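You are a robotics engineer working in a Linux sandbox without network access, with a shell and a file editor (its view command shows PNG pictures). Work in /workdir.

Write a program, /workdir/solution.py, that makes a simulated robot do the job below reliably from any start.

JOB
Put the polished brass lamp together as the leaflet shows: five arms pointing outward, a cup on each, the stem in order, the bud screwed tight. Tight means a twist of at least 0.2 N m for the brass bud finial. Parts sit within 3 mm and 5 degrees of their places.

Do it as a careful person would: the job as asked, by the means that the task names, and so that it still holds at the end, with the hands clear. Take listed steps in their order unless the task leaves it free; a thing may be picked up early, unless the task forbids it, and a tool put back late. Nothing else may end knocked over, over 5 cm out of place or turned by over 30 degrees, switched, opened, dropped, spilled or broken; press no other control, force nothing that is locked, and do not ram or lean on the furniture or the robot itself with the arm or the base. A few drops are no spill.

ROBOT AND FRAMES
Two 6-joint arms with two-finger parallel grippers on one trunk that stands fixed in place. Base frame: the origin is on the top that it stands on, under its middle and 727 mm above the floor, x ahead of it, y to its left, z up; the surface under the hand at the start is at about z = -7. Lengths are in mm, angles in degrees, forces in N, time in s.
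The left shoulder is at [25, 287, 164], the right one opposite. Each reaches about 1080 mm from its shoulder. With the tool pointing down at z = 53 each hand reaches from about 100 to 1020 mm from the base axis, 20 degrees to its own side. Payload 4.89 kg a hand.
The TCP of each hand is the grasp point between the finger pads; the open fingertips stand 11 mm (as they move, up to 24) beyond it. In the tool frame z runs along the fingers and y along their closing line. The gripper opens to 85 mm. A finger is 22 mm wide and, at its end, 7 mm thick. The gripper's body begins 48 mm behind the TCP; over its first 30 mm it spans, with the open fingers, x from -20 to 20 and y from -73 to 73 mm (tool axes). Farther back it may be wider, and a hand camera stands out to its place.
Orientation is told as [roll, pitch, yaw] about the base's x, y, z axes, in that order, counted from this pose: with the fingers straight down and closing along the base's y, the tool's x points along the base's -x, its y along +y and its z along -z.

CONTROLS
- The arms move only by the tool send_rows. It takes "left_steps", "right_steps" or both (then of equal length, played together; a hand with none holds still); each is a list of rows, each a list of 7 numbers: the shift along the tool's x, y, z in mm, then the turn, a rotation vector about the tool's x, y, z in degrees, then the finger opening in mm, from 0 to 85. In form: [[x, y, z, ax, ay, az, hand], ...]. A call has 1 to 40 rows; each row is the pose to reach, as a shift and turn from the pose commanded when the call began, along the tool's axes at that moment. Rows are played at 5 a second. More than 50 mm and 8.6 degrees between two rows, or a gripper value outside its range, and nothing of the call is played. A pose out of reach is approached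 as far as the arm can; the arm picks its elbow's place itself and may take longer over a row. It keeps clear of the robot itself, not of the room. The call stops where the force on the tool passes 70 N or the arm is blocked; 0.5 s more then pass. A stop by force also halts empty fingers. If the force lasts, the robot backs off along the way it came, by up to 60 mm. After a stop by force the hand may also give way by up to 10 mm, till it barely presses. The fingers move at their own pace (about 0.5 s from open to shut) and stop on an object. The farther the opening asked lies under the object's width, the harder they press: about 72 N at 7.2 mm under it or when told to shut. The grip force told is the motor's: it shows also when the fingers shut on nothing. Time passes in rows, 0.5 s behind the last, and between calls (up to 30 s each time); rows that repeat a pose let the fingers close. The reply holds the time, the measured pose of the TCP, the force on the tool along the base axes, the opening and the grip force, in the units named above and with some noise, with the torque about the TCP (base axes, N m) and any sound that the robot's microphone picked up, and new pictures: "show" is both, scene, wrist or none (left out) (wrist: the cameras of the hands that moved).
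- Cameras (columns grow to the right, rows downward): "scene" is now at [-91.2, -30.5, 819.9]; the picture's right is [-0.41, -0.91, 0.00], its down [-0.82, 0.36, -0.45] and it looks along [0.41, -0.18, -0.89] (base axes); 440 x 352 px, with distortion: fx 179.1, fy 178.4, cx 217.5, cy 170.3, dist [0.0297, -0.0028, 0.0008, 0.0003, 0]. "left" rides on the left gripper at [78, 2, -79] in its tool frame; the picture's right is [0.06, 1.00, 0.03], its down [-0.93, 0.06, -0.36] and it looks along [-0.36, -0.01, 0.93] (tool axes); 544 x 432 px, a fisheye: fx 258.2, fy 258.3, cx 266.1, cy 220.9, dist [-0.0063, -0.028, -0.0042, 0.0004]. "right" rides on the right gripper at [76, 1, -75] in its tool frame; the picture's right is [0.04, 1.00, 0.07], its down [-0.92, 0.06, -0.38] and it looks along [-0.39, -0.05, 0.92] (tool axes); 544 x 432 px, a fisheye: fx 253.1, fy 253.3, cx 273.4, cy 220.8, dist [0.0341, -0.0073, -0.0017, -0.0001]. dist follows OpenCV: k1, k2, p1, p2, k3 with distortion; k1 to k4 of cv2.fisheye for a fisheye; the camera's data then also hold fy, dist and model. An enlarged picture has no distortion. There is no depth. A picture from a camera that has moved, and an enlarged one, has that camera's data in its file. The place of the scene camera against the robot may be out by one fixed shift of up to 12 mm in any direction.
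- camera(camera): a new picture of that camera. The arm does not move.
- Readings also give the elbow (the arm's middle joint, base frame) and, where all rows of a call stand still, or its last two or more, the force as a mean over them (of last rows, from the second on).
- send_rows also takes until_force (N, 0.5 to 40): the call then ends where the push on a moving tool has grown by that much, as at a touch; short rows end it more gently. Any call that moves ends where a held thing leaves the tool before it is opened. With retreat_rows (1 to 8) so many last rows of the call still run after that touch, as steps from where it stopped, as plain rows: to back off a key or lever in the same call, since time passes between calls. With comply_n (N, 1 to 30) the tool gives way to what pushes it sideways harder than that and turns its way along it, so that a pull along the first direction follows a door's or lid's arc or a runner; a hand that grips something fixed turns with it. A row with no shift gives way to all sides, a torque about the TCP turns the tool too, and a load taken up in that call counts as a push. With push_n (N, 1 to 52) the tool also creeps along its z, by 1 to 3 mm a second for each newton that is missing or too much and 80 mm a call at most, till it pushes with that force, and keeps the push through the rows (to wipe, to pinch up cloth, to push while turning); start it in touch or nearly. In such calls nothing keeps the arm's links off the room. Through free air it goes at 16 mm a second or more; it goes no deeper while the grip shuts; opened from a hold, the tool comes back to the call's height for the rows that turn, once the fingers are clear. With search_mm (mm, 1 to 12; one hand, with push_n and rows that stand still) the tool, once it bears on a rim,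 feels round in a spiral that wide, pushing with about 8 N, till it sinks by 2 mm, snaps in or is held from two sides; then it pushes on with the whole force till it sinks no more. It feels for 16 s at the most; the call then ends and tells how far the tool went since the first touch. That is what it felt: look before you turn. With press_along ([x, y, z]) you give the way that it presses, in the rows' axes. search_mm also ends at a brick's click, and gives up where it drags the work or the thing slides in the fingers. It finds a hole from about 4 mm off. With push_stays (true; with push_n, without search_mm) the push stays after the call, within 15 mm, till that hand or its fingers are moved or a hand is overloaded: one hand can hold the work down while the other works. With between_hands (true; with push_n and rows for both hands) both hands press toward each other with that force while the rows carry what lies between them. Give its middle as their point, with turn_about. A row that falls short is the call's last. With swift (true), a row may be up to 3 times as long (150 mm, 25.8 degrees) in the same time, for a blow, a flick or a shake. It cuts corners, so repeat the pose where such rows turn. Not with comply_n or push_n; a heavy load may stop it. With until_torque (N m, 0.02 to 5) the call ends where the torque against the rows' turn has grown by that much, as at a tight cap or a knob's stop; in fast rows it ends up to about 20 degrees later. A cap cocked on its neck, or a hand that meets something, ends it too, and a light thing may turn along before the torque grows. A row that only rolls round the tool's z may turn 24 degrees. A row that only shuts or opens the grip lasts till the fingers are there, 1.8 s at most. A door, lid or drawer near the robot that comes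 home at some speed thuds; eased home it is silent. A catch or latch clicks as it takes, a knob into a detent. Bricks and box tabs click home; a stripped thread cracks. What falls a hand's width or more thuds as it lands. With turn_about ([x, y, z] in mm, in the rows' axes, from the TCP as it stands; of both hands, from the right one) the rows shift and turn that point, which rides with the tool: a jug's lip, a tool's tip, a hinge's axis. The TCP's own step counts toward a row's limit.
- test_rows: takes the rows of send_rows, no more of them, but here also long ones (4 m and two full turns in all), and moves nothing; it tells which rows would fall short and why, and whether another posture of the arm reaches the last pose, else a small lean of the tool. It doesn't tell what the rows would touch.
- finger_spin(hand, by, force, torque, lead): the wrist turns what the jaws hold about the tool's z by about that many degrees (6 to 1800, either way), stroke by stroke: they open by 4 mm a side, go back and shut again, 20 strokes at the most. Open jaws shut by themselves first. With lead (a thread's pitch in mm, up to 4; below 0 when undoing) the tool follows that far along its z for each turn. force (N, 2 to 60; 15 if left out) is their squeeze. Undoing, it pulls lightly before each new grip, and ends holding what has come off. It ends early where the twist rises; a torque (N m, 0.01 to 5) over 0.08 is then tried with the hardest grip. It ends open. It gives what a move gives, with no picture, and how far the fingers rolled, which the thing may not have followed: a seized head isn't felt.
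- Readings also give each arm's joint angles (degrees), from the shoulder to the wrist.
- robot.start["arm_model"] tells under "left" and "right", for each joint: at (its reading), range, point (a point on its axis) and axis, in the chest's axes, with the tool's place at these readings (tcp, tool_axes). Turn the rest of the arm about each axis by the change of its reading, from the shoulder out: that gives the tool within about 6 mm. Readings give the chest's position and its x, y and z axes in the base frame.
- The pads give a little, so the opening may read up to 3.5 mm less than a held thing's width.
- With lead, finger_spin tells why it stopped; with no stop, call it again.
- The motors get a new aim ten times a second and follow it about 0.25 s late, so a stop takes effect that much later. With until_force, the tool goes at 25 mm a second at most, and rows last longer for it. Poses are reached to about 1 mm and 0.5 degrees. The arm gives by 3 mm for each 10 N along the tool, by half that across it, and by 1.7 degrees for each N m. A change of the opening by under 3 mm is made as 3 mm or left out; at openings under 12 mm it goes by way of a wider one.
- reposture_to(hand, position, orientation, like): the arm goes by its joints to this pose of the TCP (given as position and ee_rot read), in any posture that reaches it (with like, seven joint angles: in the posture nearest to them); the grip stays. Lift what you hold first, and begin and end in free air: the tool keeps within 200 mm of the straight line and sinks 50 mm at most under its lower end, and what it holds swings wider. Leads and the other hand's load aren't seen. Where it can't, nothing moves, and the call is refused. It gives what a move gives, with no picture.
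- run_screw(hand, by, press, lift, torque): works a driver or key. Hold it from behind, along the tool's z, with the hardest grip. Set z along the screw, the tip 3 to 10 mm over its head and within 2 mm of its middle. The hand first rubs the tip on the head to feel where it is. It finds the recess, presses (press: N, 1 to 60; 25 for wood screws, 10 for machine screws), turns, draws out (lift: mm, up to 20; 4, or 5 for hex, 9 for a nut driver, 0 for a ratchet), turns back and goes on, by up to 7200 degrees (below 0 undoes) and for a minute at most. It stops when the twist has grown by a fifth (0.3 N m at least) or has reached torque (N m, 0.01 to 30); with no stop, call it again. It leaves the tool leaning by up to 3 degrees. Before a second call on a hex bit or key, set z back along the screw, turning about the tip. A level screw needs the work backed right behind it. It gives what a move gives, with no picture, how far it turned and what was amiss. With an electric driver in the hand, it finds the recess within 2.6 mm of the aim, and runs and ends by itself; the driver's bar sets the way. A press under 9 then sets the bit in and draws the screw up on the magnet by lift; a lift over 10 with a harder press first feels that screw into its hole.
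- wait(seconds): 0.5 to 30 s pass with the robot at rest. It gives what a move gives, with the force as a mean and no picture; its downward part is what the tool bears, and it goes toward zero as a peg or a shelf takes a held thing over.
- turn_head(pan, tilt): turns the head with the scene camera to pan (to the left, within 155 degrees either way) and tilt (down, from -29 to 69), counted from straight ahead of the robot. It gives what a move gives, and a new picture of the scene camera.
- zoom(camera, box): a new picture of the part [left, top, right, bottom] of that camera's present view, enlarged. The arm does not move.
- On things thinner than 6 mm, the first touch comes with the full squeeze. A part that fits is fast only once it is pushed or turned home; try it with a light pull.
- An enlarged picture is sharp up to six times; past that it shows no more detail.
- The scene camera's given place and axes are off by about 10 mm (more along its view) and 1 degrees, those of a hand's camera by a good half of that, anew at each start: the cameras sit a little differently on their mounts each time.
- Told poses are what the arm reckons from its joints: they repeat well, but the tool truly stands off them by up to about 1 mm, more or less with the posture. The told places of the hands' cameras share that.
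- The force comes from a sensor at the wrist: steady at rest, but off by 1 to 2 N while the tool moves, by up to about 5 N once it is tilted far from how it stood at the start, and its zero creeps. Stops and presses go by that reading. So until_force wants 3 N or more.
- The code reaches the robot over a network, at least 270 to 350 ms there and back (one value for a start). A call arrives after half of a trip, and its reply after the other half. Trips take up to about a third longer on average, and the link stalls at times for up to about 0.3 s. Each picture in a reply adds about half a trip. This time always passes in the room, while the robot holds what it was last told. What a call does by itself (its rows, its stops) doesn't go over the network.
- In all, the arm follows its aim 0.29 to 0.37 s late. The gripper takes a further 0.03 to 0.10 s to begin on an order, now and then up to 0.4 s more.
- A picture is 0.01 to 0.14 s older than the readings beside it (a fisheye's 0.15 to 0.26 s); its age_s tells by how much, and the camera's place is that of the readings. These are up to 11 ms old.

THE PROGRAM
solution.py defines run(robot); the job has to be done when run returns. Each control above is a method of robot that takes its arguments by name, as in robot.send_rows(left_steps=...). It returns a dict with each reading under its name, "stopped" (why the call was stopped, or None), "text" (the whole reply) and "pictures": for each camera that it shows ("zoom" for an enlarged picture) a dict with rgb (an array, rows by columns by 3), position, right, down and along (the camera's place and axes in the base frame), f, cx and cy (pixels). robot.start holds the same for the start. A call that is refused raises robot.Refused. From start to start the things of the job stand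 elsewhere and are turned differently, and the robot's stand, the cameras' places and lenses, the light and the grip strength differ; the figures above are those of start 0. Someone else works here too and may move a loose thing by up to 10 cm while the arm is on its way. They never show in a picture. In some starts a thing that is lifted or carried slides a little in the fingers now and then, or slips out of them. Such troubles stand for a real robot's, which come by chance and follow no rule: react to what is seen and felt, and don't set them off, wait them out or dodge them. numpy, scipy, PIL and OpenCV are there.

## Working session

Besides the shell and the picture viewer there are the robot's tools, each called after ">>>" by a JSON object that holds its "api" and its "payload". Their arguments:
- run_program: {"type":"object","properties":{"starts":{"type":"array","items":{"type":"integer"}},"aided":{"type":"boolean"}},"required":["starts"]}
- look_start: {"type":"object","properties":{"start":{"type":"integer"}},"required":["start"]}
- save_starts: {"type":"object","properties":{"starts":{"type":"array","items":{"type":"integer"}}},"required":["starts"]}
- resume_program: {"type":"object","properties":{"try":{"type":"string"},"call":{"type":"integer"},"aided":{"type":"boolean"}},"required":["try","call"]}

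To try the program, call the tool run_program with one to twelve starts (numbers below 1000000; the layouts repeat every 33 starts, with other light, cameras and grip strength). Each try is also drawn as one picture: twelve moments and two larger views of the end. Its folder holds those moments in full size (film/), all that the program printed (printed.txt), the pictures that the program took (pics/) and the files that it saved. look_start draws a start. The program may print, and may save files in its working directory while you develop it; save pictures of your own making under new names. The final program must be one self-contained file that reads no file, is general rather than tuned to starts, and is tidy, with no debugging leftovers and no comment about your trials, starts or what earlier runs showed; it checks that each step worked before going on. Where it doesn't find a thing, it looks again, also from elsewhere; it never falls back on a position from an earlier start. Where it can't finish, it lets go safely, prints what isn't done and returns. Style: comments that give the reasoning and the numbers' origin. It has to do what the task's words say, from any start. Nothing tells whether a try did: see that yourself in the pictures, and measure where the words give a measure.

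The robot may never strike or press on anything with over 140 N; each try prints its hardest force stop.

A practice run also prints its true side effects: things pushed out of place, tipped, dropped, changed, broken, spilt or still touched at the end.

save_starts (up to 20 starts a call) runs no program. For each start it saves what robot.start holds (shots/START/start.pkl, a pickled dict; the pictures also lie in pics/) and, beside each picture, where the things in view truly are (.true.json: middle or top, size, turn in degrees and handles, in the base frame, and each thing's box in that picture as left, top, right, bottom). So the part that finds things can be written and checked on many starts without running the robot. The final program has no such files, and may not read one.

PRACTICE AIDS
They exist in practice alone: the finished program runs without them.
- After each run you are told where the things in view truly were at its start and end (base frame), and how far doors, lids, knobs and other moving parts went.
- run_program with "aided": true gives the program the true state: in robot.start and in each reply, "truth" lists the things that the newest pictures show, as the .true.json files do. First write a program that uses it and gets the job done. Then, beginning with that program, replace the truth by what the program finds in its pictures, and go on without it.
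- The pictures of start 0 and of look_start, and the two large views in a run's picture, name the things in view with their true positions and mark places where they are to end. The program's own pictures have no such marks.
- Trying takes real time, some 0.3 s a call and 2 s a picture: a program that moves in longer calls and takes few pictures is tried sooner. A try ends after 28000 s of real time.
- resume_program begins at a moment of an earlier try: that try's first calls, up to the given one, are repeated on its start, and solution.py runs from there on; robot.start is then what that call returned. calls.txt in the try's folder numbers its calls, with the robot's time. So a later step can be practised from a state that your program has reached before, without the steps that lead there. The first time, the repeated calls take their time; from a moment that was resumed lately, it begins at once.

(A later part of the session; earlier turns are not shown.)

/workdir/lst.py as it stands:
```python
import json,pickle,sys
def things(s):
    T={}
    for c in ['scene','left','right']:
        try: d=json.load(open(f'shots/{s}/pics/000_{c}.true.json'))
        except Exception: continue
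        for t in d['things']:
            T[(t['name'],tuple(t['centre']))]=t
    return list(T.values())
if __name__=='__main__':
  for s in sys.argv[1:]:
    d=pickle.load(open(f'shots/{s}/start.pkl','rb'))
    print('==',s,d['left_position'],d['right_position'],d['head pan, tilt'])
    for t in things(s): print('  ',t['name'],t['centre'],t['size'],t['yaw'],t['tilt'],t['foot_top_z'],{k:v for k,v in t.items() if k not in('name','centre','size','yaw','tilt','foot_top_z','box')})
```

```bash
cd /workdir && cat src/50_find.py
```

```text
# ----------------------------------------------------------------------------
# Finding the mat, the foot and the loose parts.
# ----------------------------------------------------------------------------

MAT_MIDDLE, BRAID = (MAT.low + MAT.high) * (0.5, 0.5, 0), 6   # a light braid, 6 mm wide, hems the dark mat


def find_mat(views, guess, reach, turns, cell, slack):
    """The bench frame that lays the mat's outline best on the braid, and how much braid was seen.

    It looks `reach` mm round the guess; the views may disagree by `slack` mm.
    """
    sides = np.round(((MAT.high - MAT.low)[:2] - BRAID) / cell).astype(int)
    spare, beside = round(reach / cell), round(7 / cell) + 1
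    ground = grid(*((np.arange(-spare, n + spare + 1) - n / 2) * cell for n in sides))
    frames = [guess @ pose(MAT_MIDDLE, rot(turn * UP)) for turn in turns]
    scores = np.zeros((len(views), len(turns), 2 * spare + 1, 2 * spare + 1), np.float32)
    for view, maps in zip(views, scores):
        green = np.log(view.rgb[..., 1].astype(np.float32) + 16)
        for frame, score in zip(frames, maps):
            uv = view.project(apply(frame, ground))
            light, red = sample(green, uv), sample(view.channels[..., 1], uv) * view.within(uv)
            for axis, inward in itertools.product((0, 1), (1, -1)):
                # The braid is much lighter than the red mat on one side, and no darker than the table.
                inner, outer = (light - np.roll(light, -way * beside, axis) for way in (inward, -inward))
                braid = np.clip(np.minimum(inner, outer + 0.08) / 0.25, 0, 1) \
                    * np.clip(np.roll(red, -inward * beside, axis) / 0.15 - 1.3, 0, 1)
                run = np.cumsum(np.moveaxis(braid, axis, 0), 1)
                run = run[:2 * spare + 1] if inward > 0 else run[sides[axis]:]
                score += np.moveaxis(run[:, sides[1 - axis]:] - run[:, :2 * spare + 1], 0, axis) / (2 * sides.sum())
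    window = np.array([1, round(slack / cell), round(slack / cell)])
    agreed = sum(ndimage.maximum_filter(s, 2 * window + 1) + 0.1 * s for s in scores)
    k, *shift = np.unravel_index(agreed.argmax(), agreed.shape)
    return frames[k] @ pose(np.r_[np.subtract(shift, spare) * cell, 0] - MAT_MIDDLE), agreed.max() / 1.1


TWO_ENDED = (BALL, COLUMN, COLLAR)   # these are the same either way up


def attitudes(shape, sight):
    """The ways that a loose part may be turned, 12 to 20 degrees apart. `sight` points to the camera."""
    def ring(count):
        return rot(np.outer(np.linspace(0, 360, max(round(count), 1), endpoint=False), UP))

    if shape is BRANCH:
        turned = [ring(30) @ rot(aspect * EY) @ side
                  for aspect in range(0, 181, 20) for side in ring(18 * np.sin(np.radians(aspect)))]
    else:   # a turned part looks the same from all sides
        turned = [ring(24 * np.sin(np.radians(aspect))) @ rot(aspect * EY)
                  for aspect in range(0, 91 if shape in TWO_ENDED else 181, 15)]
    return axes_along(sight) @ np.concatenate(turned)


def height_over_ground(bench, points):
    p = into(bench, points)
    on_mat = np.all((p[..., :2] > MAT.low[:2]) & (p[..., :2] < MAT.high[:2]), -1)
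    return p[..., 2] - np.where(on_mat, 0, TABLE.high[2])


def on_ground(bench, part):
    """Whether a part rests on the bench, and not only on the rack, the lamp or another part."""
    return height_over_ground(bench, part.skin).min() < 3


def settled(bench, shape, T, eye):
    """The pose slid along the line of sight until the part rests on the mat or the table."""
    sight = eye - apply(T, shape.centre)
    for _ in range(2):
        T = pose(-sight / sight[2] * height_over_ground(bench, apply(T, shape.skin)).min()) @ T
    return T


def fit_lying(bench, shape, T, view, lean=10):
    """Refines the pose of a part that rests on the bench."""
    for reach in FINE:
        T, support = fit(shape, settled(bench, shape, T, view.eye), [view], [reach], (3, 3, 0.1, lean, lean, lean))
    return T, support


def fit_propped(shape, T, view):
    """Refines the pose of a part that may rest on anything. Its size in the picture tells how far off it is."""
    return fit(shape, T, [view], (4, *FINE), (3, 3, 15, 10, 10, 10), axes_along(view.eye - T[:3, 3]))


def recognise(rig, view, place, radius, kinds, but=(), fallen=()):
    """The part that lies within `radius` of a place, as a Thing, or None if none is plain to see.

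    Only `fallen` kinds are looked for on top of other things.
    """
    fits, others = [], [t for t in rig.things if t not in but]
    for shape in kinds:
        coarse = view.shrunk(place, 24 / min(shape.radius, 35))   # so that 15 degrees make a few pixels
        shifts = disc(max(radius, shape.radius - 5), 1.5 / coarse.scale(place))
        found = sweep(coarse, shape, pose(place, attitudes(shape, view.eye - place)) @ pose(-shape.centre), shifts)
        # Seen edge on, a branch matches any straight edge, so it needs many more guesses.
        found = [T for score, T in found[:25 if shape is BRANCH else 5] if score > 0.3]
        ways = [partial(fit_lying, rig.bench)] + [fit_propped] * (shape in fallen)
        guesses = [(T, way, 0) for T in found for way in ways]
        if shape is not BRANCH:   # in doubt, it stands upright
            upright = sweep(coarse, shape, [pose(place - shape.centre)], shifts)
            guesses += [(T, partial(ways[0], lean=0), 3) for _, T in upright]
        for T, way, bonus in guesses:
            T, support = way(shape, T, view)
            part = Thing(shape, T)
            if way is fit_propped and proof(support) > 0:   # it must touch something, and sink into nothing
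                gaps = [t.distance(part.skin).min() for t in rig.room[:2] + others]
                if min(gaps[1:]) > 4 or min(gaps) < -4:
                    continue
            if all(t.distance(part.centre) > (-4 if shape is BRANCH else 6) for t in others):
                fits.append((proof(support) + bonus - 5 * (way is fit_propped), way, part))
    if not fits:
        return None
    _, way, best = max(fits, key=lambda f: f[0])
    best.T, support = way(best.shape, best.T, view)
    rival = max([0] + [p for p, _, t in fits if t.shape is not best.shape and norm(t.centre - best.centre) < 20])
    in_view = view.part_in_view(best.shape, best.T)
    note("recognise", view, place=place, best=(best.shape.name, best.T), share=share(support), proof=proof(support), rival=rival, in_view=in_view, propped=way is fit_propped)
    if in_view < 0.65:
        return None
    # End on, all turned parts are mere rings, so the best one needs a wider lead.
    lead = 2 if abs(unit(view.eye - best.centre) @ best.axis) > 0.96 else 1.3
    if share(support) > (0.58 if best.shape is BRANCH else 0.64) and proof(support) > max(lead * rival, 20):
        return best
    if best.shape is BRANCH and share(support) > 0.45:
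        # A thin tube's rim may mirror the mat away. Such a faint find counts if it is made from two sides.
        for i, (hunch, eye) in enumerate(rig.hunches):
            if hunch.distance(best.skin).max() < 4 and angle(eye - best.centre, view.eye - best.centre) > 12:
                del rig.hunches[i]
                return best
        rig.hunches.append((best, view.eye))
    return None


def glints(rig, view, spot):
    """Yields the places in a whole view that look like brass and are not explained, the plainest first."""
    cell, along = 2, np.arange(-330, 330, 2)
    plan = grid(along, along, -3) + into(rig.bench, spot) * (1, 1, 0)
    ground = apply(rig.bench, plan)
    rough = ground[1::3, 1::3]
    clear = good_sight(view, rough.reshape(-1, 3), 1.15).reshape(rough.shape[:2])
    off_braid = np.abs(box_distance(plan[..., :2], MAT.low[:2], MAT.high[:2]) + 1) > 10
    flat = sample(view.channels, view.project(ground))
    gx, gy = (cv2.Sobel(flat, cv2.CV_32F, *d, scale=1 / 8) for d in ((1, 0), (0, 1)))
    known, tried = list(rig.things), np.zeros(ground.shape[:2], bool)
    for _ in range(10):
        for thing in set(rig.things) - set(known):
            clear &= ~thing.hides(view.eye, rough.reshape(-1, 3)).reshape(clear.shape)
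        known = list(rig.things)
        mask = np.kron(ndimage.minimum_filter(clear, 5), np.ones((3, 3), np.float32))
        # A straight edge has slopes in one direction only; a part has them in all.
        xx, xy, yy = (cv2.GaussianBlur((a * b).sum(-1) * mask * off_braid, (0, 0), 12 / cell)
                      for a, b in ((gx, gx), (gx, gy), (gy, gy)))
        busy = np.sqrt(np.maximum((xx + yy) / 2 - np.hypot((xx - yy) / 2, xy), 0))
        # Brass has far more green than blue, unlike the mat, the braid and the robot.
        yellow = ndimage.maximum_filter(cv2.blur(flat[..., 2] * mask, (3, 3)), 15)
        score = busy * np.clip(4 * yellow - 1.2, 0, 1) * mask * ~tried
        peak = np.unravel_index(score.argmax(), score.shape)
        if score[peak] < 0.025:
            return
        tried |= norm(ground - ground[peak]) < 30
        sight = view.eye - ground[peak]
        note("glint", None, score=score[peak], busy=busy[peak], yellow=yellow[peak])
        yield ground[peak] + sight / sight[2] * (14 - height_over_ground(rig.bench, ground[peak]))


def good_sight(view, points, stretch=1.0):
    """Which points are in view, near enough and from high enough to make out a part."""
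    sight = view.eye - points
    good = (norm(sight) < 480 * stretch) & (angle(sight, UP) < 46 * stretch)
    good[good] = view.sees(points[good], 12)
    return good


STEM = (BELL, BALL, COLUMN, BOWL, COLLAR)
KIT = collections.Counter([*STEM, BUD] + 5 * [BRANCH, CUP])


def known_parts(rig):
    return collections.Counter(t.shape for t in rig.things + [h.held for h in rig.hands] if t and t.shape in KIT)


def missing_parts(rig):
    return KIT - known_parts(rig)


def survey(rig, looks):
    """Looks over the bench until all parts of the kit are known; first near the place where one went missing."""
    find_branches(rig)
    near, rig.lost_at = rig.lost_at, None
    cells = grid(np.arange(-390, 391, 20), np.arange(-1000, 531, 20), 8)
    far = MAT.distance(cells) if near is None else norm((cells - into(rig.bench, near))[..., :2])
    chance, cells = np.exp(-far / 80), apply(rig.bench, cells)
    for thing in rig.room[1:] + rig.things + [TRUNK, *PEDESTALS.values()]:
        chance *= np.minimum(thing.distance(cells), thing.distance(cells + 40 * UP)) > 5
    for _ in range(looks):
        missing = missing_parts(rig)
        if not missing:
            return
        spot = cells.reshape(-1, 3)[np.argmax(ndimage.gaussian_filter(chance, 4) * chance ** 0.3)]
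        eyes = around(spot, [300, 380], [58, 72])
        hand = rig.face(spot, eyes, rig.random.uniform(0, 60, len(eyes)))
        chance[norm(cells - spot) < (30 if hand else 100)] *= 0.1
        if not hand:
            continue
        whole = hand.look()
        note("whole", whole, spot=spot)
        seen = ndimage.binary_erosion(good_sight(whole, cells.reshape(-1, 3)).reshape(chance.shape))
        left = np.where(seen, 0.01, 1)
        kinds = [shape for shape in KIT if shape is not BRANCH or shape in missing]
        fallen, size = missing if sum(missing.values()) < 3 else (), 100 if BRANCH in missing else 70
        for place in glints(rig, whole, spot):
            in_sight = whole.sees(place[None]).all()
            if in_sight and (part := recognise(rig, hand.look(place, size), place, 32, kinds, (), fallen)):
                rig.things.append(part)
            else:   # worth a look from elsewhere
                left[norm(cells - place) < 40] = 0.5
        chance *= left
        surplus = known_parts(rig) - KIT   # then one of that kind was mistaken: all get another look
        for part in [t for t in rig.things if t.shape in surplus and on_ground(rig.bench, t)]:
            rig.forget(part)
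            chance[norm(cells - part.centre) < 40] = 3


def fit_foot(view, guesses, radius, doubt=(10, 10, 10, 0.5, 0.5, 0)):
    """Finds the foot within `radius` of any of the guessed poses; gives its pose and share of support."""
    best = sweep(view.shrunk(guesses[0][:3, 3], 0.6), PLAIN_FOOT, guesses, disc(radius, 2.5))
    T, support = fit(PLAIN_FOOT, best[0][1] if best else guesses[0], [view], (5, 4, 3, 2, 1.5, 1, 1), doubt)
    return pose(T[:3, 3], guesses[0][:3, :3]), share(support)


def turned_to_sockets(T, views):
    """The foot's pose turned about the rod so that its sockets lie on the seen ones."""
    def support(turned):
        return sum(edge_equations(view, SOCKETS, turned, 1.0)[3].sum() for view in views)

    return max((T @ pose(axes=rot(turn * UP)) for turn in range(-36, 36, 2)), key=support)


def spot_foot(rig):
    """Looks for the foot, wherever on the mat it stands. Gives its pose, the hand and its whole view."""
    guesses = pose(apply(rig.bench, grid(np.arange(-200, 201, 40), np.arange(-640, 181, 40)).reshape(-1, 3)))
    for offset in (0, 0, -200, 200):
        spot = apply(rig.bench, MAT_MIDDLE + offset * EY)
        eyes = around(spot, [450, 500], [66, 74])
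        hand = rig.face(spot, eyes, rig.random.uniform(0, 60, len(eyes)))
        if hand:
            whole = hand.look()
            T = fit_foot(whole, guesses, 30)[0]
            T, seen = fit_foot(hand.look(apply(T, 60 * UP), 110), [T], 20)
            note("spot", whole, T=T, share=seen)
            if seen > 0.5:
                return T, hand, whole
    raise Trouble("the foot was not found")


def fit_foot_and_camera(views, places, guess, how_far):
    """The foot's pose, about `how_far` from the guess, and the camera's mount that together explain the views.

    `places` are where each view alone shows the foot. The arm's reckoning is out by up to
    1 mm, differently in each posture, so each view gets a small error of its own.
    """
    doubt = np.r_[3 * [how_far], 1e-3, 1e-3, 5,   # the foot stands level
                  10, 10, 10, 1, 1, 1,            # how far a camera may sit off its told place
                  3 * len(views) * [0.6]]
    # First the shifts alone: the foot stands where it was seen, plus the camera's shift.
    shifts = solve(np.vstack([np.c_[np.eye(3), -v.told[:3, :3]] for v in views]), np.ravel(places - guess[:3, 3]),
                   np.ones(3 * len(views)), 1 / np.r_[doubt[:3], doubt[6:9]] ** 2)
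    T, mount, errors = pose(shifts[:3]) @ guess, pose(shifts[3:]), np.zeros((len(views), 3))
    for reach in (4, 3, 2, 1.5, 1.2, 1, 0.7, 0.7):
        for view, error in zip(views, errors):
            view.T = view.told @ mount @ pose(error)
        if reach == 1:
            T = turned_to_sockets(T, views)
        equations = [edge_equations(view, FOOT, T, reach) for view in views]
        apart = block_diag(*(lens[:, :3] for _, lens, _, _ in equations))
        own, lens, offsets, support = map(np.concatenate, zip(*equations))
        gone = np.r_[(T - guess)[:3, 3] @ T[:3, :3], 0, 0, 0, mount[:3, 3], rotvec(mount[:3, :3]), errors.ravel()]
        step = solve(np.c_[own, lens, apart], offsets, support / reach ** 2, 1 / doubt ** 2, -gone)
        T, mount = nudge(T, step[:6], FOOT.centre), nudge(mount, step[6:12])
        errors += step[12:].reshape(-1, 3)
    note("agreed", None, share=share(support), error=norm(errors).max())
    if share(support) < 0.55 or norm(errors).max() > 2.5:   # as when the foot was moved between two views
        raise Trouble("the views of the foot disagree")
    return T, mount


def calibrate(hand, foot):
    """Measures the foot's place and the camera's true place on the hand together, from four sides.

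    Once the foot's place is known, it is kept, and two sides will do for the other hand.
    """
    hub, views, places, known = apply(foot.T, 80 * UP), [], [], not foot.margin
    home = heading(hand.shoulder.T[:3, 3] - hub)
    for elevation, turn in ((45, -70), (65, 0), (32, 30), (55, 100), (50, -30), (60, 60), (70, 180), (40, -120)):
        eyes = around(hub, [260, 340, 420], [elevation], home + turn + np.array([-20, 0, 20]))
        if len(views) < 4 and hand.rig.face(hub, eyes, 3 * norm(eyes - hub), [foot], [hand]):
            view = hand.look(hub, 80, [foot])
            T, seen = fit_foot(view, [foot.T], 35)
            note("foot", view, T=T, share=seen)
            if seen > 0.5:
                views.append(view)
                places.append(T[:3, 3] - (view.eye - view.told[:3, 3]))
    if len(views) < 3 - known:
        raise Trouble("the foot could not be seen from enough sides")
    foot.T, hand.mount = fit_foot_and_camera(views, np.array(places), foot.T, 0.5 if known else 50)
    note("calibrated", None, side=hand.side, T=foot.T, mount=hand.mount)
    foot.margin = 0


# A branch in the rack tips by the play of its peg. One that slips out of the fingers
# over its hole mostly comes to rest with the peg's tip in the mouth and its bend on the mat.
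STANCES = (pose(axes=rot(3 * EY)), pose((8, 0, 11), rot(33 * EY)))


def find_branches(rig):
    """Finds the branches that stand in the rack's five holes, whichever way they point.

    They tell the rack's place better than the mat does, so the bench is moved to suit them.
    """
    middle, offsets = apply(rig.bench, (0, 0, 40)), []
    for _ in range(2 if rig.holes else 4):
        eyes = around(middle, [300], [55, 65])
        hand = missing_parts(rig)[BRANCH] and rig.face(middle, eyes, rig.random.uniform(0, 100, len(eyes)))
        for number in range(-2, 3) if hand else []:
            hole = rig.bench @ pose((number * HOLE_PITCH, -40, 34.5))
            if any(t.distance(apply(hole, 10 * UP)) < 10 for t in rig.things) or not missing_parts(rig)[BRANCH]:
                continue
            view = hand.look(hole[:3, 3], 95)
            poses = [hole @ pose(axes=rot(turn * UP)) @ stance for turn in range(0, 360, 90) for stance in STANCES]
            fits = [fit(BRANCH, T, [view], FINE, (3, 3, 0.05 if Thing(BRANCH, T).pegged else 3, 2, 3, 3))
                    for _, T in sweep(view.shrunk(middle, 1.0), BRANCH, poses, disc(10, 1))[:3]]
            T, support = max(fits, key=lambda f: share(f[1]), default=(hole, np.zeros(0)))
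            note("branch", view, T=T, off=into(hole, T[:3, 3]), share=share(support))
            branch = Thing(BRANCH, T)
            if share(support) > (0.42 if branch.pegged else 0.55):
                rig.things.append(branch)
                if branch.pegged and number not in rig.holes:
                    rig.mark_hole(branch)
                    offsets.append((T - hole)[:3, 3] * (1, 1, 0))
    if offsets:
        rig.set_bench(pose(np.median(offsets, 0)) @ rig.bench)


def spot_bench(rig, again):
    """A first idea of the bench from the pictures at the start. If need be, the head looks about for more."""
    views = [View(picture) for picture in rig.robot.start["pictures"].values()]
    for pans in ((), (-30, 0, 30))[again:]:
        views += [View(rig.call("turn_head", pan=pan, tilt=60)["pictures"]["scene"]) for pan in pans]
        # The mat may lie anywhere in the arms' reach ahead, more or less across the robot.
        bench, braid = find_mat(views, pose((350, 350, 4)), 560, np.arange(-48, 40, 2), 5, 15)
        if braid > 0.7:
            return bench
    raise Trouble("the mat was not found")


def get_bearings(rig, again=False):
    """Finds the bench and the foot, and calibrates both hand cameras. Gives the foot."""
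    bench = spot_bench(rig, again)
    rig.set_bench(bench, 25)
    for hand in rig.hands:   # up over the rod, wherever that is
        if hand.T[2, 3] < ROD_TOP + 70:
            hand.move(pose((ROD_TOP + 75 - hand.T[2, 3]) * UP) @ hand.T)
    T, hand, whole = spot_foot(rig)
    foot = Thing(FOOT, T, 20)
    rig.things, rig.headroom = [foot], HEADROOM
    calibrate(hand, foot)
    whole.T, bench[2, 3] = whole.told @ hand.mount, foot.T[2, 3]
    rig.set_bench(find_mat([whole], bench, 45, np.arange(-3, 3.1, 0.25), 1.5, 0)[0])
    note("bench", None, T=rig.bench)
    try:
        calibrate(hand.other, foot)
    except Trouble:
        rig.workers = [hand]
    return foot
```

```bash
cd /workdir && cat dev/t44.py; ls runs/043_start3316/pics | tail; cat runs/043_start3316/solution.py; sed -n 68,80p runs/042_start3316/calls.txt | cut -c1-250; cat runs/042_start3316/printed.txt | head -40; grep -n "bench" runs/042_start3316/notes.txt | head -3
```

```text
import sys;sys.path.insert(0,'dev')
from replay import *
import lamp
np.set_printoptions(precision=1,suppress=True,linewidth=170)
L=load('042_start3316')
rig=rig_at('042_start3316',132);l,r=rig.hands
bud=[t for t in rig.things if t.shape is BUD][0]
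take=way_to_take(r,bud,-55,3);print(take.T[:3,3])
rig.forget(bud)
S=free_spots(rig,BUD)
for s in S: print('before',s[:3,3],[bool(way_to_put(r,take.load,s,45,b)) for b in(3,.3,-1.5)])
D=pose(-L[135]['off'])
ld=Thing(BUD,D@take.load.T,grip=take.load.grip)
for s in S:
    poses=s@pose(axes=rot(np.outer(np.arange(0,360,10),UP)))@inv(take.load.T);q=joints_for('right',poses);q=q[~np.isnan(q[:,0])]
    print('after',[bool(way_to_put(r,ld,s,45,b)) for b in(.3,-1.5)],'ground',len(q) and r.clearance(q,rig.room[:1],39)[0].max())
rig=rig_at('042_start3316',50);l,r=rig.hands
print('q',l.q,r.q,l.T[:3,3],r.T[:3,3],why(l,l.q,op=l.opening))
rig2=rig_at('042_start3316',53);print('later',rig2.hands[0].q,rig2.hands[0].T[:3,3])
part=min((t for t in rig.things if t.shape is BRANCH),key=lambda t:norm(t.T[:2,3]-(234,60)))
take=way_to_take(r,part,-24,3)
_r=Hand.route
def route(h,g):
    c=_r(h,g);print(h.side,np.array(c))
    for a,b in zip(c,c[1:]):
        for q in np.linspace(a,b,7): print('   ',link_frames(h.side,q[None])[-1][0,:3,3],why(h,q,op=h.opening),h.clearance(q[None],[h.other.body()],85)[0]) if h.side=='left' else 0
    return c
Hand.route=route
r.go(take.q,take.load)
101_scene.json
101_scene.png
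102_scene.json
102_scene.png
103_scene.json
103_scene.png
import cv2, numpy as np
def run(robot):
    T=[robot.turn_head(pan=p,tilt=t)["pictures"]["scene"]["rgb"] for p,t in ((60,10),(0,10),(-60,10))]
    cv2.imwrite("room.png",np.hstack(T)[...,::-1])
68 174.7 s send_rows
69 177.6 s send_rows
70 186.8 s send_rows
71 187.1 s zoom
72 191.8 s send_rows
73 195.4 s send_rows
74 198.3 s send_rows
75 200.1 s send_rows
76 204.5 s send_rows
77 209.0 s send_rows
78 209.3 s zoom
79 211.0 s send_rows
80 215.1 s send_rows
8:7 31s bench T=[277.6 114.2 3.9 t0.0 h12.5]
```

```bash
cd /workdir && cat src/10_shapes.py src/20_vision.py
```

```text
# ----------------------------------------------------------------------------
# The lamp's parts. Each shape tells its signed distance (for clearance and for
# what hides what) and the edges that a camera at `eye` would see of it.
# ----------------------------------------------------------------------------


def along_line(a, b, spacing):
    """Evenly spaced edge samples from a to b, as rows of point and tangent."""
    n = max(1, round(norm(b - a) / spacing))
    t = (np.arange(n)[:, None] + 0.5) / n
    return np.hstack([a + t * (b - a), np.tile(unit(b - a), (n, 1))])


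class Turned:
    """A solid of revolution about z, from its section as (radius, height)."""

    CELL = 0.2     # mm; resolution of the distance table
    CREASE = 42    # polished brass shows no line where the section bends less

    def __init__(self, section, spacing=2.0, at=(0, 0, 0)):
        self.section, self.spacing, self.at = np.array(section, float), spacing, np.array(at, float)
        step = unit(np.roll(self.section, -1, 0) - self.section)
        self.normals = np.c_[step[:, 1], -step[:, 0]]
        self.sharp = angle(step, np.roll(step, 1, 0)) > self.CREASE
        counts = [max(16, round(2 * np.pi * r / spacing)) if r else 0 for r, _ in self.section]
        self.corner = np.repeat(np.arange(len(counts)), counts)
        turn = np.concatenate([np.linspace(0, 2 * np.pi, n, endpoint=False) for n in counts])
        (r, z), c, s = self.section[self.corner].T, np.cos(turn), np.sin(turn)
        self.outward = np.c_[c, s]
        self.rings = np.c_[r * c, r * s, z, -s, c, 0 * z]
        self.low = np.array([0, self.section[:, 1].min() - 20])
        self.high = self.section.max(0) + 20
        lines = [along_line(*np.insert(pair, 1, 0, 1), 8)[:, :3] for pair in zip(self.section, self.section[1:])]
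        self.skin = np.vstack([self.rings[::4, :3], *lines]) + self.at

    @cached_property
    def table(self):
        solid = np.zeros(np.ceil((self.high - self.low) / self.CELL).astype(int)[::-1] + 1, np.uint8)
        cv2.fillPoly(solid, [np.round((self.section - self.low) / self.CELL).astype(np.int32)], 1)
        depth = np.maximum(ndimage.distance_transform_edt(solid) - 1, 0)
        return (ndimage.distance_transform_edt(1 - solid) - depth) * self.CELL

    def distance(self, points):
        p = points - self.at
        r, z = np.hypot(p[..., 0], p[..., 1]), p[..., 2]
        rc, zc = np.minimum(r, self.high[0]), np.clip(z, self.low[1], self.high[1])
        near = self.table[((zc - self.low[1]) / self.CELL + 0.5).astype(int), (rc / self.CELL + 0.5).astype(int)]
        # Beyond the table, which ends 20 mm from the solid, this is a close lower bound.
        beyond = np.hypot(r - rc, z - zc)
        return np.where(beyond > 0, np.sqrt(near ** 2 + beyond * (beyond + 40)), near)

    def edges(self, eye):
        eye = eye - self.at
        (r, z), (nr, nz) = self.section.T, self.normals.T
        offset = nz * (eye[2] - z) - nr * r   # a face is seen where offset + nr * reach > 0
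        reach = self.outward @ eye[:2]
        after, before = (offset[i] + nr[i] * reach > 0 for i in (self.corner, self.corner - 1))
        rows = [self.rings[(after != before) | (after & self.sharp[self.corner])]]
        rho = np.hypot(eye[0], eye[1])
        for i in np.flatnonzero(np.abs(offset[:-1]) < np.abs(nr[:-1]) * rho):
            for side in (1, -1):   # the two lines where a cone turns away from the eye
                turn = np.arctan2(eye[1], eye[0]) + side * np.arccos(-offset[i] / (nr[i] * rho))
                ends = [np.array([r[k] * np.cos(turn), r[k] * np.sin(turn), z[k]]) for k in (i, i + 1)]
                rows.append(along_line(*ends, self.spacing))
        return np.vstack(rows) + np.r_[self.at, 0, 0, 0]


class Block:
    def __init__(self, low, high):
        self.low, self.high = np.array(low, float), np.array(high, float)
        self.skin = np.array(list(itertools.product(*zip(self.low, self.high))))

    @cached_property
    def lines(self):
        return np.vstack([along_line(a, b, 2.0) for a, b in itertools.combinations(self.skin, 2)
                          if np.count_nonzero(a - b) == 1])

    def distance(self, points):
        return box_distance(points, self.low, self.high)

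    def edges(self, eye):
        return self.lines


class Tube:
    def __init__(self, a, b, radius):
        self.a, self.b, self.radius = np.array(a, float), np.array(b, float), radius
        self.line = along_line(self.a, self.b, 2.5)
        self.skin = np.vstack([end + radius * side * np.eye(3) for end in (self.a, self.b) for side in (1, -1)])

    def distance(self, points):
        return segment_distance(points, self.a, self.b) - self.radius

    def edges(self, eye):
        side = np.r_[self.radius * unit(np.cross(self.b - self.a, eye - self.a)), 0, 0, 0]
        return np.vstack([self.line + side, self.line - side])


class Outline:
    """A closed line on a face, such as the mouth of a socket."""

    def __init__(self, corners, spacing):
        self.lines = np.vstack([along_line(a, b, spacing) for a, b in zip(corners, np.roll(corners, -1, 0))])

    def edges(self, eye):
        return self.lines


class Shape:
    """A part: its solids, the lines on them, and a ball (centre, radius) round it."""

    def __init__(self, name, solids, outlines=()):
        self.name, self.solids, self.outlines = name, solids, list(outlines)
        self.skin = np.vstack([s.skin for s in solids])
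        self.centre = (self.skin.min(0) + self.skin.max(0)) / 2
        if len(solids) == 1 and isinstance(solids[0], Turned):
            self.centre[:2] = 0
        self.height, self.radius = self.skin[:, 2].max(), norm(self.skin - self.centre).max()
        self.march = 0.7 + min(1.8 * self.radius, 110) * np.linspace(0, 1, 32) ** 1.7

    def distance(self, points):
        return np.min([s.distance(points) for s in self.solids], 0)

    @lru_cache(256)
    def edges(self, eye):
        """Points and tangents of the edges that the part itself doesn't hide."""
        eye = np.array(eye)
        rows = np.vstack([s.edges(eye) for s in self.solids + self.outlines])
        rays = rows[:, None, :3] + self.march[:, None] * unit(eye - rows[:, :3])[:, None]
        rows = rows[self.distance(rays).min(1) > -0.3]
        # Rings seen edge on fall on one line, which must count only once.
        seen_at = unit(rows[:, :3] - eye) * norm(self.centre - eye)
        rows = rows[np.sort(np.unique((seen_at / 1.3).round(), axis=0, return_index=True)[1])]
        return rows[:, :3], rows[:, 3:]


def turned_part(name, section):
    return Shape(name, [Turned(section)])


# Sections measured on enlarged side views. Each part's origin is the middle of
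# the face that it stands on in the finished lamp.
BORE = 4.6
BELL = turned_part("bell", [(BORE, 0), (20, 0), (20, 9), (15.5, 13), (10.8, 22.5), (13, 26), (BORE, 26)])
BALL = turned_part("ball", [(BORE, 0), (11, 0), (16, 4), (19, 10), (19, 18), (16, 24), (11, 28), (BORE, 28)])
COLUMN = turned_part("column", [(BORE, 0), (15, 0), (15, 8), (10, 11), (10, 22), (13, 26), (10, 30), (10, 41),
                                (15, 44), (15, 52), (BORE, 52)])
BOWL = turned_part("bowl", [(BORE, 0), (17, 0), (17, 3), (32, 6.3), (44, 16), (47, 18), (44, 18), (32, 9),
                            (11, 5.5), (10, 8), (10, 34), (BORE, 34)])
COLLAR = turned_part("collar", [(BORE, 0), (11, 0), (16, 3), (16, 13), (11, 16), (BORE, 16)])
BUD = turned_part("bud", [(0, 16), (4.2, 16), (4.2, 0), (14, 0), (14, 12.3), (7.8, 16), (8.2, 20.5), (14, 28),
                          (15, 35), (11.3, 45), (5.5, 55.5), (0, 64.3)])
CUP = turned_part("cup", [(0, 10), (4, 10), (4, 0), (10.8, 0), (10.5, 3), (7.6, 5), (7.6, 10), (16.5, 13),
                          (19.4, 16), (20, 26), (18, 26), (16, 18), (0, 18)])

# The foot: a hub with five square sockets, and the rod with its threaded tip.
HUB_TOP, ROD_TOP, SOCKET_RING, SOCKET = 98.0, 266.6, 30.0, 8.5
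MOUTHS = [Outline(apply(pose(axes=rot(72 * k * UP)) @ pose((SOCKET_RING, 0, HUB_TOP)),
                        SOCKET / 2 * np.array([(1, 1, 0), (-1, 1, 0), (-1, -1, 0), (1, -1, 0)])), 1.5)
          for k in range(5)]
FOOT = Shape("foot", [Turned(
    [(0, 0), (68, 0), (68, 5.8), (60, 9), (58, 14), (44, 20), (30, 30), (18, 42), (15, 52), (21, 58), (15, 66),
     (22, 76), (43, 76), (43, HUB_TOP), (3.9, HUB_TOP), (3.9, ROD_TOP - 0.9), (3, ROD_TOP), (0, ROD_TOP)],
    3.0)], MOUTHS)
PLAIN_FOOT = Shape("foot", FOOT.solids)
SOCKETS = Shape("sockets", [Tube(HUB_TOP * UP, ROD_TOP * UP, 3.9)], MOUTHS)   # all that shows how the foot is turned

# One of the lamp's five arms, called a branch here to tell it from the robot's:
# a square peg under a block, a bent tube, and a plate with a pin for the cup.
# Its origin is the root of the peg, and x points outward.
PEG, PIN, PIN_LENGTH = 17.0, np.array([74.4, 0, 19.6]), 8.9
BENDS = [(12.7, 0, 11.4), (24.1, 0, 8.4), (34.5, 0, -6.7), (48.2, 0, -14.5), (63.7, 0, -10.8), (74.4, 0, 2.3),
         (74.4, 0, 15.6)]
BRANCH = Shape("arm", [
    Block((-4, -4, -PEG), (4, 4, 0)), Block((-4.5, -5.5, 0), (12.9, 5.5, 20.7)),
    Turned([(0, -4.2), (8, -4.2), (8.55, -3.95), (8.8, -3.4), (8.8, -0.8), (8.55, -0.25), (8, 0), (4.2, 0),
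            (3.6, 0.25), (3.4, 0.8), (3.4, 7.2), (2.2, PIN_LENGTH), (0, PIN_LENGTH)], 1.5, PIN),
    *(Tube(a, b, 3.85) for a, b in zip(BENDS, BENDS[1:]))])


class Balls:
    """A solid made of balls, given as rows of centre and radius."""

    def __init__(self, rows):
        self.rows = rows
        self.skin = np.vstack([rows[:, :3] + rows[:, 3:], rows[:, :3] - rows[:, 3:]])

    def distance(self, points):
        batches = np.array_split(points.reshape(-1, 3), 1 + points.size // 6000)   # keeps the memory small
        gaps = [(cdist(batch, self.rows[:, :3]) - self.rows[:, 3]).min(1) for batch in batches]
        return np.concatenate(gaps).reshape(points.shape[:-1])


class Thing:
    """A shape at a pose. `margin` is how far out that pose may be; `grip` tells how it is held, if it is."""

    def __init__(self, shape, T=np.eye(4), margin=0.0, grip=None):
        self.shape, self.T, self.margin, self.grip = shape, T, margin, grip

    @property
    def centre(self):
        return apply(self.T, self.shape.centre)

    @property
    def skin(self):
        return apply(self.T, self.shape.skin)

    @property
    def axis(self):
        return self.T[:3, 2]

    @property
    def pegged(self):
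        """Whether it is a branch that stands in a hole."""
        return self.shape is BRANCH and angle(self.axis, UP) < 15

    def distance(self, points):
        return self.shape.distance(into(self.T, points)) - self.margin

    def hides(self, eye, points):
        """Which of the points it keeps from the eye: each ray walks on by its distance from it."""
        ray, length = unit(points - eye), norm(points - eye)
        middle = ray @ (self.centre - eye)
        half = np.sqrt(np.maximum((self.shape.radius + self.margin) ** 2 - norm(self.centre - eye) ** 2
                                  + middle ** 2, 0))
        gone, end = np.maximum(middle - half, 0), np.minimum(middle + half, length - 1.5)
        hidden, walking = np.zeros(len(points), bool), np.flatnonzero(gone < end)
        for _ in range(24):
            if len(walking):
                free = self.distance(eye + gone[walking, None] * ray[walking])
                hidden[walking] = free < 0.1
                gone[walking] += np.maximum(free, 1)
                walking = walking[~hidden[walking] & (gone[walking] < end[walking])]
        return hidden

# ----------------------------------------------------------------------------
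# Seeing. Polished brass mirrors the mat and the room, so its colour says
# little; parts are known by their edges, and placed by fitting their shapes.
# ----------------------------------------------------------------------------

FINE = (3, 2, 1.5, 1, 1, 0.7, 0.7)   # mm; how far each round of a fit looks for edges


def sample(image, uv):
    """Bilinear look-up of an image at an (n, m, 2) array of pixels."""
    return cv2.remap(image, uv.astype(np.float32), None, cv2.INTER_LINEAR)


class View:
    """A picture with its camera. `mount` corrects the camera's told place."""

    BINS = 12   # edge directions that the coarse search tells apart

    def __init__(self, picture, mount=np.eye(4), blockers=()):
        self.picture, self.rgb = picture, picture["rgb"]
        self.told = pose(picture["position"], axes_along(picture["along"], picture["right"]))
        self.T = self.told @ mount
        self.size = np.array(self.rgb.shape[1::-1])
        self.focal = np.array([picture["f"], picture.get("fy", picture["f"])])
        self.middle = np.array([picture["cx"], picture["cy"]])
        self.blockers = list(blockers)   # the things that may stand before what is looked for

    @property
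    def eye(self):
        return self.T[:3, 3]

    def pixels(self, p):
        """Pixels of points in the camera's own frame, after OpenCV's lens models."""
        model = self.picture.get("model")
        if model == "fisheye":
            r = np.hypot(p[..., 0], p[..., 1]) + 1e-9
            t = np.arctan2(r, p[..., 2])
            bent = t * np.polyval([*self.picture["dist"][::-1], 1], t * t)
            xy = p[..., :2] * np.where(t < 1.0, bent / r, 99)[..., None]   # black beyond 1 rad
        else:
            xy = p[..., :2] / np.maximum(p[..., 2:], 1e-3)
            if model:
                k1, k2 = self.picture["dist"][:2]   # the other terms are under a pixel
                r2 = np.minimum(np.sum(xy * xy, -1, keepdims=True), 4)
                xy = xy * (1 + k1 * r2 + k2 * r2 * r2)
        return xy * self.focal + self.middle

    def project(self, points):
        return self.pixels(into(self.T, points))

    def within(self, uv, border=3):
        return np.all((uv > border) & (uv < self.size - 1 - border), -1)

    def sees(self, points, border=3):
        seen = self.within(self.project(points), border)
        for thing in self.blockers:
            seen[seen] = ~thing.hides(self.eye, points[seen])
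        return seen

    def scale(self, point):
        """Pixels to the millimetre at a point."""
        p = into(self.T, point)
        return self.focal[0] / max(norm(p) if self.picture.get("model") == "fisheye" else p[2], 1)

    @cached_property
    def channels(self):
        """Log brightness and two log colour ratios: a shadow changes only the first."""
        r, g, b = np.log(cv2.GaussianBlur(self.rgb.astype(np.float32), (0, 0), 0.8) + 16).transpose(2, 0, 1)
        return np.dstack([(r + g + b) / 3, 1.5 * (r - g), 1.5 * (g - b)])

    @cached_property
    def slopes(self):
        """The channels' slopes along columns and rows."""
        return [cv2.Sobel(self.channels, cv2.CV_32F, *d, scale=1 / 8) for d in ((1, 0), (0, 1))]

    @cached_property
    def gradient(self):
        """The slopes in units of the picture's grain."""
        gx, gy = self.slopes
        grain = max(np.median(np.sqrt((gx * gx + gy * gy).sum(-1))[::4, ::4]), 0.003)
        return gx / grain, gy / grain

    def shrunk(self, point, scale):
        """This view with no more than so many pixels to the millimetre at a point."""
        size = np.round(self.size * np.clip(scale / self.scale(point), 0.03, 1)).astype(int)
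        (f, fy), (cx, cy) = self.focal * size / self.size, (self.middle + 0.5) * size / self.size - 0.5
        rgb = cv2.resize(self.rgb, tuple(size), interpolation=cv2.INTER_AREA)
        return View({**self.picture, "rgb": rgb, "f": f, "fy": fy, "cx": cx, "cy": cy}, inv(self.told) @ self.T)

    @cached_property
    def evidence(self):
        """For each direction of the normal, a map of how near (within 3 pixels) a clear edge runs."""
        gx, gy = self.slopes
        xx, xy, yy = (gx * gx).sum(-1), (gx * gy).sum(-1), (gy * gy).sum(-1)
        turn, strength = 0.5 * np.arctan2(2 * xy, xx - yy), np.sqrt(np.hypot(2 * xy, xx - yy))
        here, across = np.dstack(np.meshgrid(*map(np.arange, self.size))), np.dstack([np.cos(turn), np.sin(turn)])
        crest = strength >= np.maximum(sample(strength, here + across), sample(strength, here - across))
        clear = crest * strength ** 2 / (strength ** 2 + 0.025 ** 2)   # wood grain stays under 0.01 a pixel
        maps = []
        for k in range(self.BINS):
            edge = clear * (np.cos(2 * (turn - np.pi * k / self.BINS)) > 0.8)
            spread = [share * cv2.dilate(edge, cv2.getStructuringElement(cv2.MORPH_ELLIPSE, (size, size)))
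                      for size, share in ((1, 1), (3, 0.9), (5, 0.55), (7, 0.2))]
            maps.append(np.max(spread, 0))
        return np.array(maps)

    def edges_of(self, shape, T):
        """The shape's edge points in view (in its own frame), their pixels and image normals."""
        local, tangents = shape.edges(tuple(into(T, self.eye).round()))
        points = apply(T, local)
        uv = self.project(points)
        seen = self.sees(points)
        d = self.project(points + 0.1 * tangents @ T[:3, :3].T) - uv
        seen &= norm(d) > 0.02 * self.scale(T[:3, 3])   # not seen end on
        d = unit(d[seen])
        return local[seen], uv[seen], np.c_[d[:, 1], -d[:, 0]]

    def part_in_view(self, shape, T):
        """How much of the shape's outline is neither hidden nor outside the picture."""
        return self.sees(apply(T, shape.edges(tuple(into(T, self.eye).round()))[0])).mean()

    def nearest_edges(self, uv, normals, reach, length):
        """For each pixel the offset along its normal to a like-directed edge, and its clarity (0 to 1)."""
        steps = np.arange(-int(reach) - 2, int(reach) + 3)
        at = uv[:, None] + steps[:, None] * normals[:, None]
        side = length / 4 * np.c_[normals[:, 1], -normals[:, 0]][:, None]
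        gx, gy = (sum(sample(g, at + k * side) for k in range(-2, 3)) / 5 for g in self.gradient)
        nx, ny = normals.T[:, :, None, None]
        strength = np.maximum(norm(gx * nx + gy * ny) - 1.5 * norm(gx * ny - gy * nx), 0)
        a, b, c = strength[:, :-2], strength[:, 1:-1], strength[:, 2:]
        clarity = b * b / (b * b + 2.5) * ((b >= a) & (b > c))
        best = np.argmax(clarity * b ** 0.3 * np.exp(-(steps[1:-1] / reach) ** 2), 1)
        a, b, c, clarity = (x[np.arange(len(uv)), best] for x in (a, b, c, clarity))
        return steps[best + 1] + np.clip(0.5 * (c - a) / np.maximum(2 * b - a - c, 1e-6), -1, 1), clarity


def nudge(T, step, centre=np.zeros(3)):
    """T shifted by step[:3] and turned by step[3:] about `centre`, all in its own axes."""
    return T @ pose(centre + step[:3], rot(step[3:])) @ pose(-centre)


def edge_equations(view, shape, T, reach):
    """Linear equations that pull a shape's edges onto the picture's, looking `reach` mm either way.

    Gives the slopes for a nudge of the part and for one of the camera, the offsets
    (all in mm at the part), and each edge point's support between 0 and 1.
    """
    local, uv, normals = view.edges_of(shape, T)
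    if not len(uv):
        return np.zeros((0, 6)), np.zeros((0, 6)), np.zeros(0), np.zeros(0)
    seen_from = inv(view.T) @ T
    p = apply(seen_from, local)
    slope = np.stack([np.sum((view.pixels(p + 0.01 * e) - uv) * normals, -1) for e in np.eye(3)], -1) / 0.01
    scale = np.median(norm(slope))
    reach = max(reach * scale, 1.5)
    offset, clarity = view.nearest_edges(uv, normals, reach, np.clip(2 * scale, 4, 10))
    support = clarity * np.maximum(1 - (offset / (1.2 * reach)) ** 2, 0) ** 2
    slope /= scale
    own = slope @ seen_from[:3, :3]
    return (np.c_[own, np.radians(np.cross(local - shape.centre, own))],
            -np.c_[slope, np.radians(np.cross(p, slope))], offset / scale, support)


def solve(slopes, offsets, weights, stiffness, slack=0):
    """Weighted least squares, with springs that hold each unknown to `slack`."""
    return np.linalg.solve(slopes.T @ (slopes * weights[:, None]) + np.diag(stiffness),
                           slopes.T @ (offsets * weights) + stiffness * slack)


def fit(shape, T, views, reaches, doubt, axes=np.eye(3)):
    """Refines a pose. `doubt` is how far it may be out: mm along, degrees about the given axes.

    Gives the pose and the support of each edge point.
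    """
    stiffness, gone = 1 / np.maximum(doubt, 1e-4) ** 2, np.zeros(6)
    for reach in reaches:
        slopes, _, offsets, support = map(np.concatenate, zip(*(edge_equations(v, shape, T, reach) for v in views)))
        to_own = np.kron(np.eye(2), T[:3, :3].T @ axes)
        # Neighbouring edge points err together, so each counts as good to `reach` only.
        step = solve(slopes @ to_own, offsets, support / reach ** 2, stiffness, -gone)
        T, gone = nudge(T, to_own @ step, shape.centre), gone + step
    return T, support


def proof(support):
    """How strongly edge points speak for a fit. Those of a wrong shape find about half the full support."""
    return support.sum() - 0.5 * len(support)


def share(support):
    """The mean support, marked down where only a few points are in view."""
    return support.sum() / (len(support) + 5)


def sweep(view, shape, poses, shifts):
    """Slides a shape's edges over a coarse view. Gives each pose's best (score, shifted pose), the best first."""
    results = []
    for T in poses:
        local, uv, normals = (x[::1 + len(x) // 140] for x in view.edges_of(shape, T))
        if len(uv) < 15:
            continue
        bins = np.round(np.arctan2(normals[:, 1], normals[:, 0]) / np.pi * view.BINS).astype(int) % view.BINS
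        rates = view.project(apply(T, local)[:, None] + np.eye(3)) - uv[:, None]   # pixels to the millimetre
        u, v = (np.clip(uv[:, k, None] + 0.5 + rates[..., k] @ shifts.T, 0, view.size[k] - 1).astype(int)
                for k in (0, 1))
        scores = view.evidence[bins[:, None], v, u].sum(0) / (len(uv) + 10)   # few points prove little
        results.append((scores.max(), pose(shifts[scores.argmax()]) @ T))
    return sorted(results, key=lambda result: -result[0])


def refit(shape, T, view, shifts, doubt):
    """Fits a shape from a pose and from the best of its shifted ones. Gives the better fit."""
    guesses = [T] + [shifted for _, shifted in sweep(view.shrunk(apply(T, shape.centre), 1.2), shape, [T], shifts)]
    return max((fit(shape, guess, [view], FINE, doubt) for guess in guesses), key=lambda f: share(f[1]))


def disc(radius, step):
    """Level shifts up to a radius."""
    along = np.arange(-(radius // step), radius // step + 1) * step
    shifts = grid(along, along).reshape(-1, 3)
    return shifts[norm(shifts) <= radius]
```

```bash
cd /workdir && cat dev/replay.py | head -80; cat runs/043_start3316/pics/101_scene.json; ls runs/042_start3316; cat runs/042_start3316/printed.txt | wc; sed -n 45,56p runs/042_start3316/notes.txt | cut -c1-220
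```

```text
from logs import *
from scipy.spatial.transform import Rotation
class Mock:
    class Refused(Exception): pass
    def __init__(s,n,reading=None):
        s.start=pickle.load(open(f'/workdir/shots/{n%33}/start.pkl','rb'));s.r=dict(s.start);s.later=reading
    def T(s,h): return pose(s.r[h+'_position'],Rotation.from_euler('xyz',s.r[h+'_ee_rot'],degrees=True).as_matrix()@DOWN)
    def send_rows(s,**k):
        s.r=dict(s.r,stopped=None)
        for h in HANDS:
            rows=k.get(h+'_steps')
            if not rows: continue
            T0=s.T(h);P=T0;assert len(rows)<=40
            for r in rows:
                T=T0@pose(r[:3],rot(r[3:6]));D=inv(P)@T;P=T
                assert norm(D[:3,3])<=50 and norm(rotvec(D[:3,:3]))<=8.6,(D,)
            q=joints_for(h,T)
            if not np.isnan(q[0]): s.r[h+'_joint angles']=np.insert(q,2,0)
            s.r[h+'_position']=T[:3,3];s.r[h+'_ee_rot']=Rotation.from_matrix(T[:3,:3]@DOWN).as_euler('xyz',degrees=True);s.r[h+'_finger_gap']=rows[-1][6] or s.width
            s.r['time']=round(s.r['time']+.2*len(rows)+.85,1)
        return s.r
    width=30
    def wait(s,seconds): return s.r
def rig_at(run,idx=-1):
    L=load(run);e=[x for x in (L if idx==-1 else L[:idx+1]) if 'reading' in x][-1]
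    m=Mock(int(run.split('start')[1]));rig=Rig(m);m.r=dict(m.r,**e['reading']);rig.reading=m.r
    rig.set_bench(e['bench']);rig.things=[Thing(SH[n],T) for n,T in e['things']];rig.headroom=HEADROOM
    for h in rig.hands:
        h.aim=h.T;hd=e['held'][h.side];h.held=hd and Thing(SH[hd[0]],hd[1],grip=GRIPS[SH[hd[0]]]);h.opening=0 if hd else float(h.read('finger_gap'))
    return rig
from lst import things as true_things
def rig_true(n):
    m=Mock(n);rig=Rig(m);truth=true_things(n)
    if isinstance(truth,dict): truth=truth['things']
    C=np.array([a['centre'] for a in truth if 'arm' in a['name']]);d=C[-1]-C[0]
    z0=[t for t in truth if 'foot' in t['name']][0]['foot_top_z'][0]
    rig.set_bench(pose([*C.mean(0)[:2],z0],rot(heading(d)*UP)));rig.headroom=HEADROOM
    for t in truth:
        s=KIND.get(t['name'])
        if s is None: continue
        R=rot((t['yaw']-18*(s is FOOT))*UP)
        if s is BRANCH: R=rig.bench[:3,:3]@rot(90*UP)@rot(t['tilt']*EY)
        elif t['tilt']>3: R=R@rot(t['tilt']*EX)
        T=pose(t['centre'],R)@pose(-s.centre)
        if s not in(BRANCH,FOOT): T=settled(rig.bench,s,T,T[:3,3]+1e5*UP)
        rig.things.append(Thing(s,T))
    rig.foot=[t for t in rig.things if t.shape is FOOT][0]
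    return rig
def why(h,q,but=(),op=24,other=True,held=None):
    q=np.atleast_2d(q);s,low=h.clearance(q,[],op,held)
    return [(t.shape.name,c) for t in h.obstacles(*but)+[h.other.body()]*other if (c:=round(float(h.clearance(q,[t],op,held)[0].min()),1))<min(15,s.min()-.1)],'self',int(s.min()),'low',int(low.min())
def dump(rig,n): pickle.dump([dict(tag='x',bench=rig.bench,things=[(t.shape.name,t.T) for t in rig.things],reading={a:b for a,b in rig.reading.items() if a not in('pictures',)},held={h.side:h.held and (h.held.shape.name,h.held.T) for h in rig.hands})],open(os.makedirs(f'/workdir/runs/mock_start{n}',exist_ok=True) or f'/workdir/runs/mock_start{n}/log.pkl','wb'))
import os
{"position": [-100.3, 103.7, 917.3], "right": [0.866, -0.5, 0.0002], "down": [-0.0866, -0.1502, -0.9849], "along": [0.4925, 0.8529, -0.1734], "f": 237.6, "cx": 206.8, "cy": 181.3, "fy": 238.0, "dist": [0.0319, -0.0002, -0.0002, -0.0017, 0], "model": "radial", "age_s": 0.018}calls.txt
film
film.png
log.pkl
notes.txt
pics
printed.txt
solution.py
      0       0       0
44 136s again best=arm [288.7 71.6 38.8 t3.6 h102.1] moved=[-0.24 -0.08 -0.00] share=0.681 in_view=0.969
45 143s gripped gap=12 F=[0.40 -0.80 0.20] off=[0.44 0.07 0.52]
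46 164s side best=arm [315.2 -88.0 146.6 t0.2 h-84.3] moved=[-0.23 -0.42 -0.34] turn=[-0.06 0.05 0.02] share=0.709 n=152
47 164s held best=arm [315.3 -87.5 147.0 t0.4 h-84.4] moved=[-0.09 0.23 -0.03] turn=[0.12 0.11 0.04] share=0.588 gap=[12.00]
48 164s lamp best=foot [312.2 -56.9 3.9 t0.0 h-12.4] moved=[0.25 0.36 0.08] share=0.79 n=372
49 172s peck height=0.424 entry=17 offset=[0.00 0.00 0.00] F=[-2.50 0.50 13.40] at=[0.08 -0.27]
50 187s placed best=arm [314.8 -87.9 102.6 t2.3 h-84.0] moved=[-0.37 -1.08 -0.05] share=0.696 n=188
51 187s pick side=right part=arm T=[232.4 69.8 67.9 t153.1 h102.6] out=[0.00 0.00 75.00] cost=250 pitch=-24
   STOP send_rows stopped in row 10 (left hand): the arm was blocked; the commanded pose is now the measured one
    the left forearm leant on something, up to 19 N
Trouble: the left arm stopped in row 10 (left hand): the arm was blocked; the commanded pose is now the measured one.
    the left forearm leant on something, up to 5 N
```

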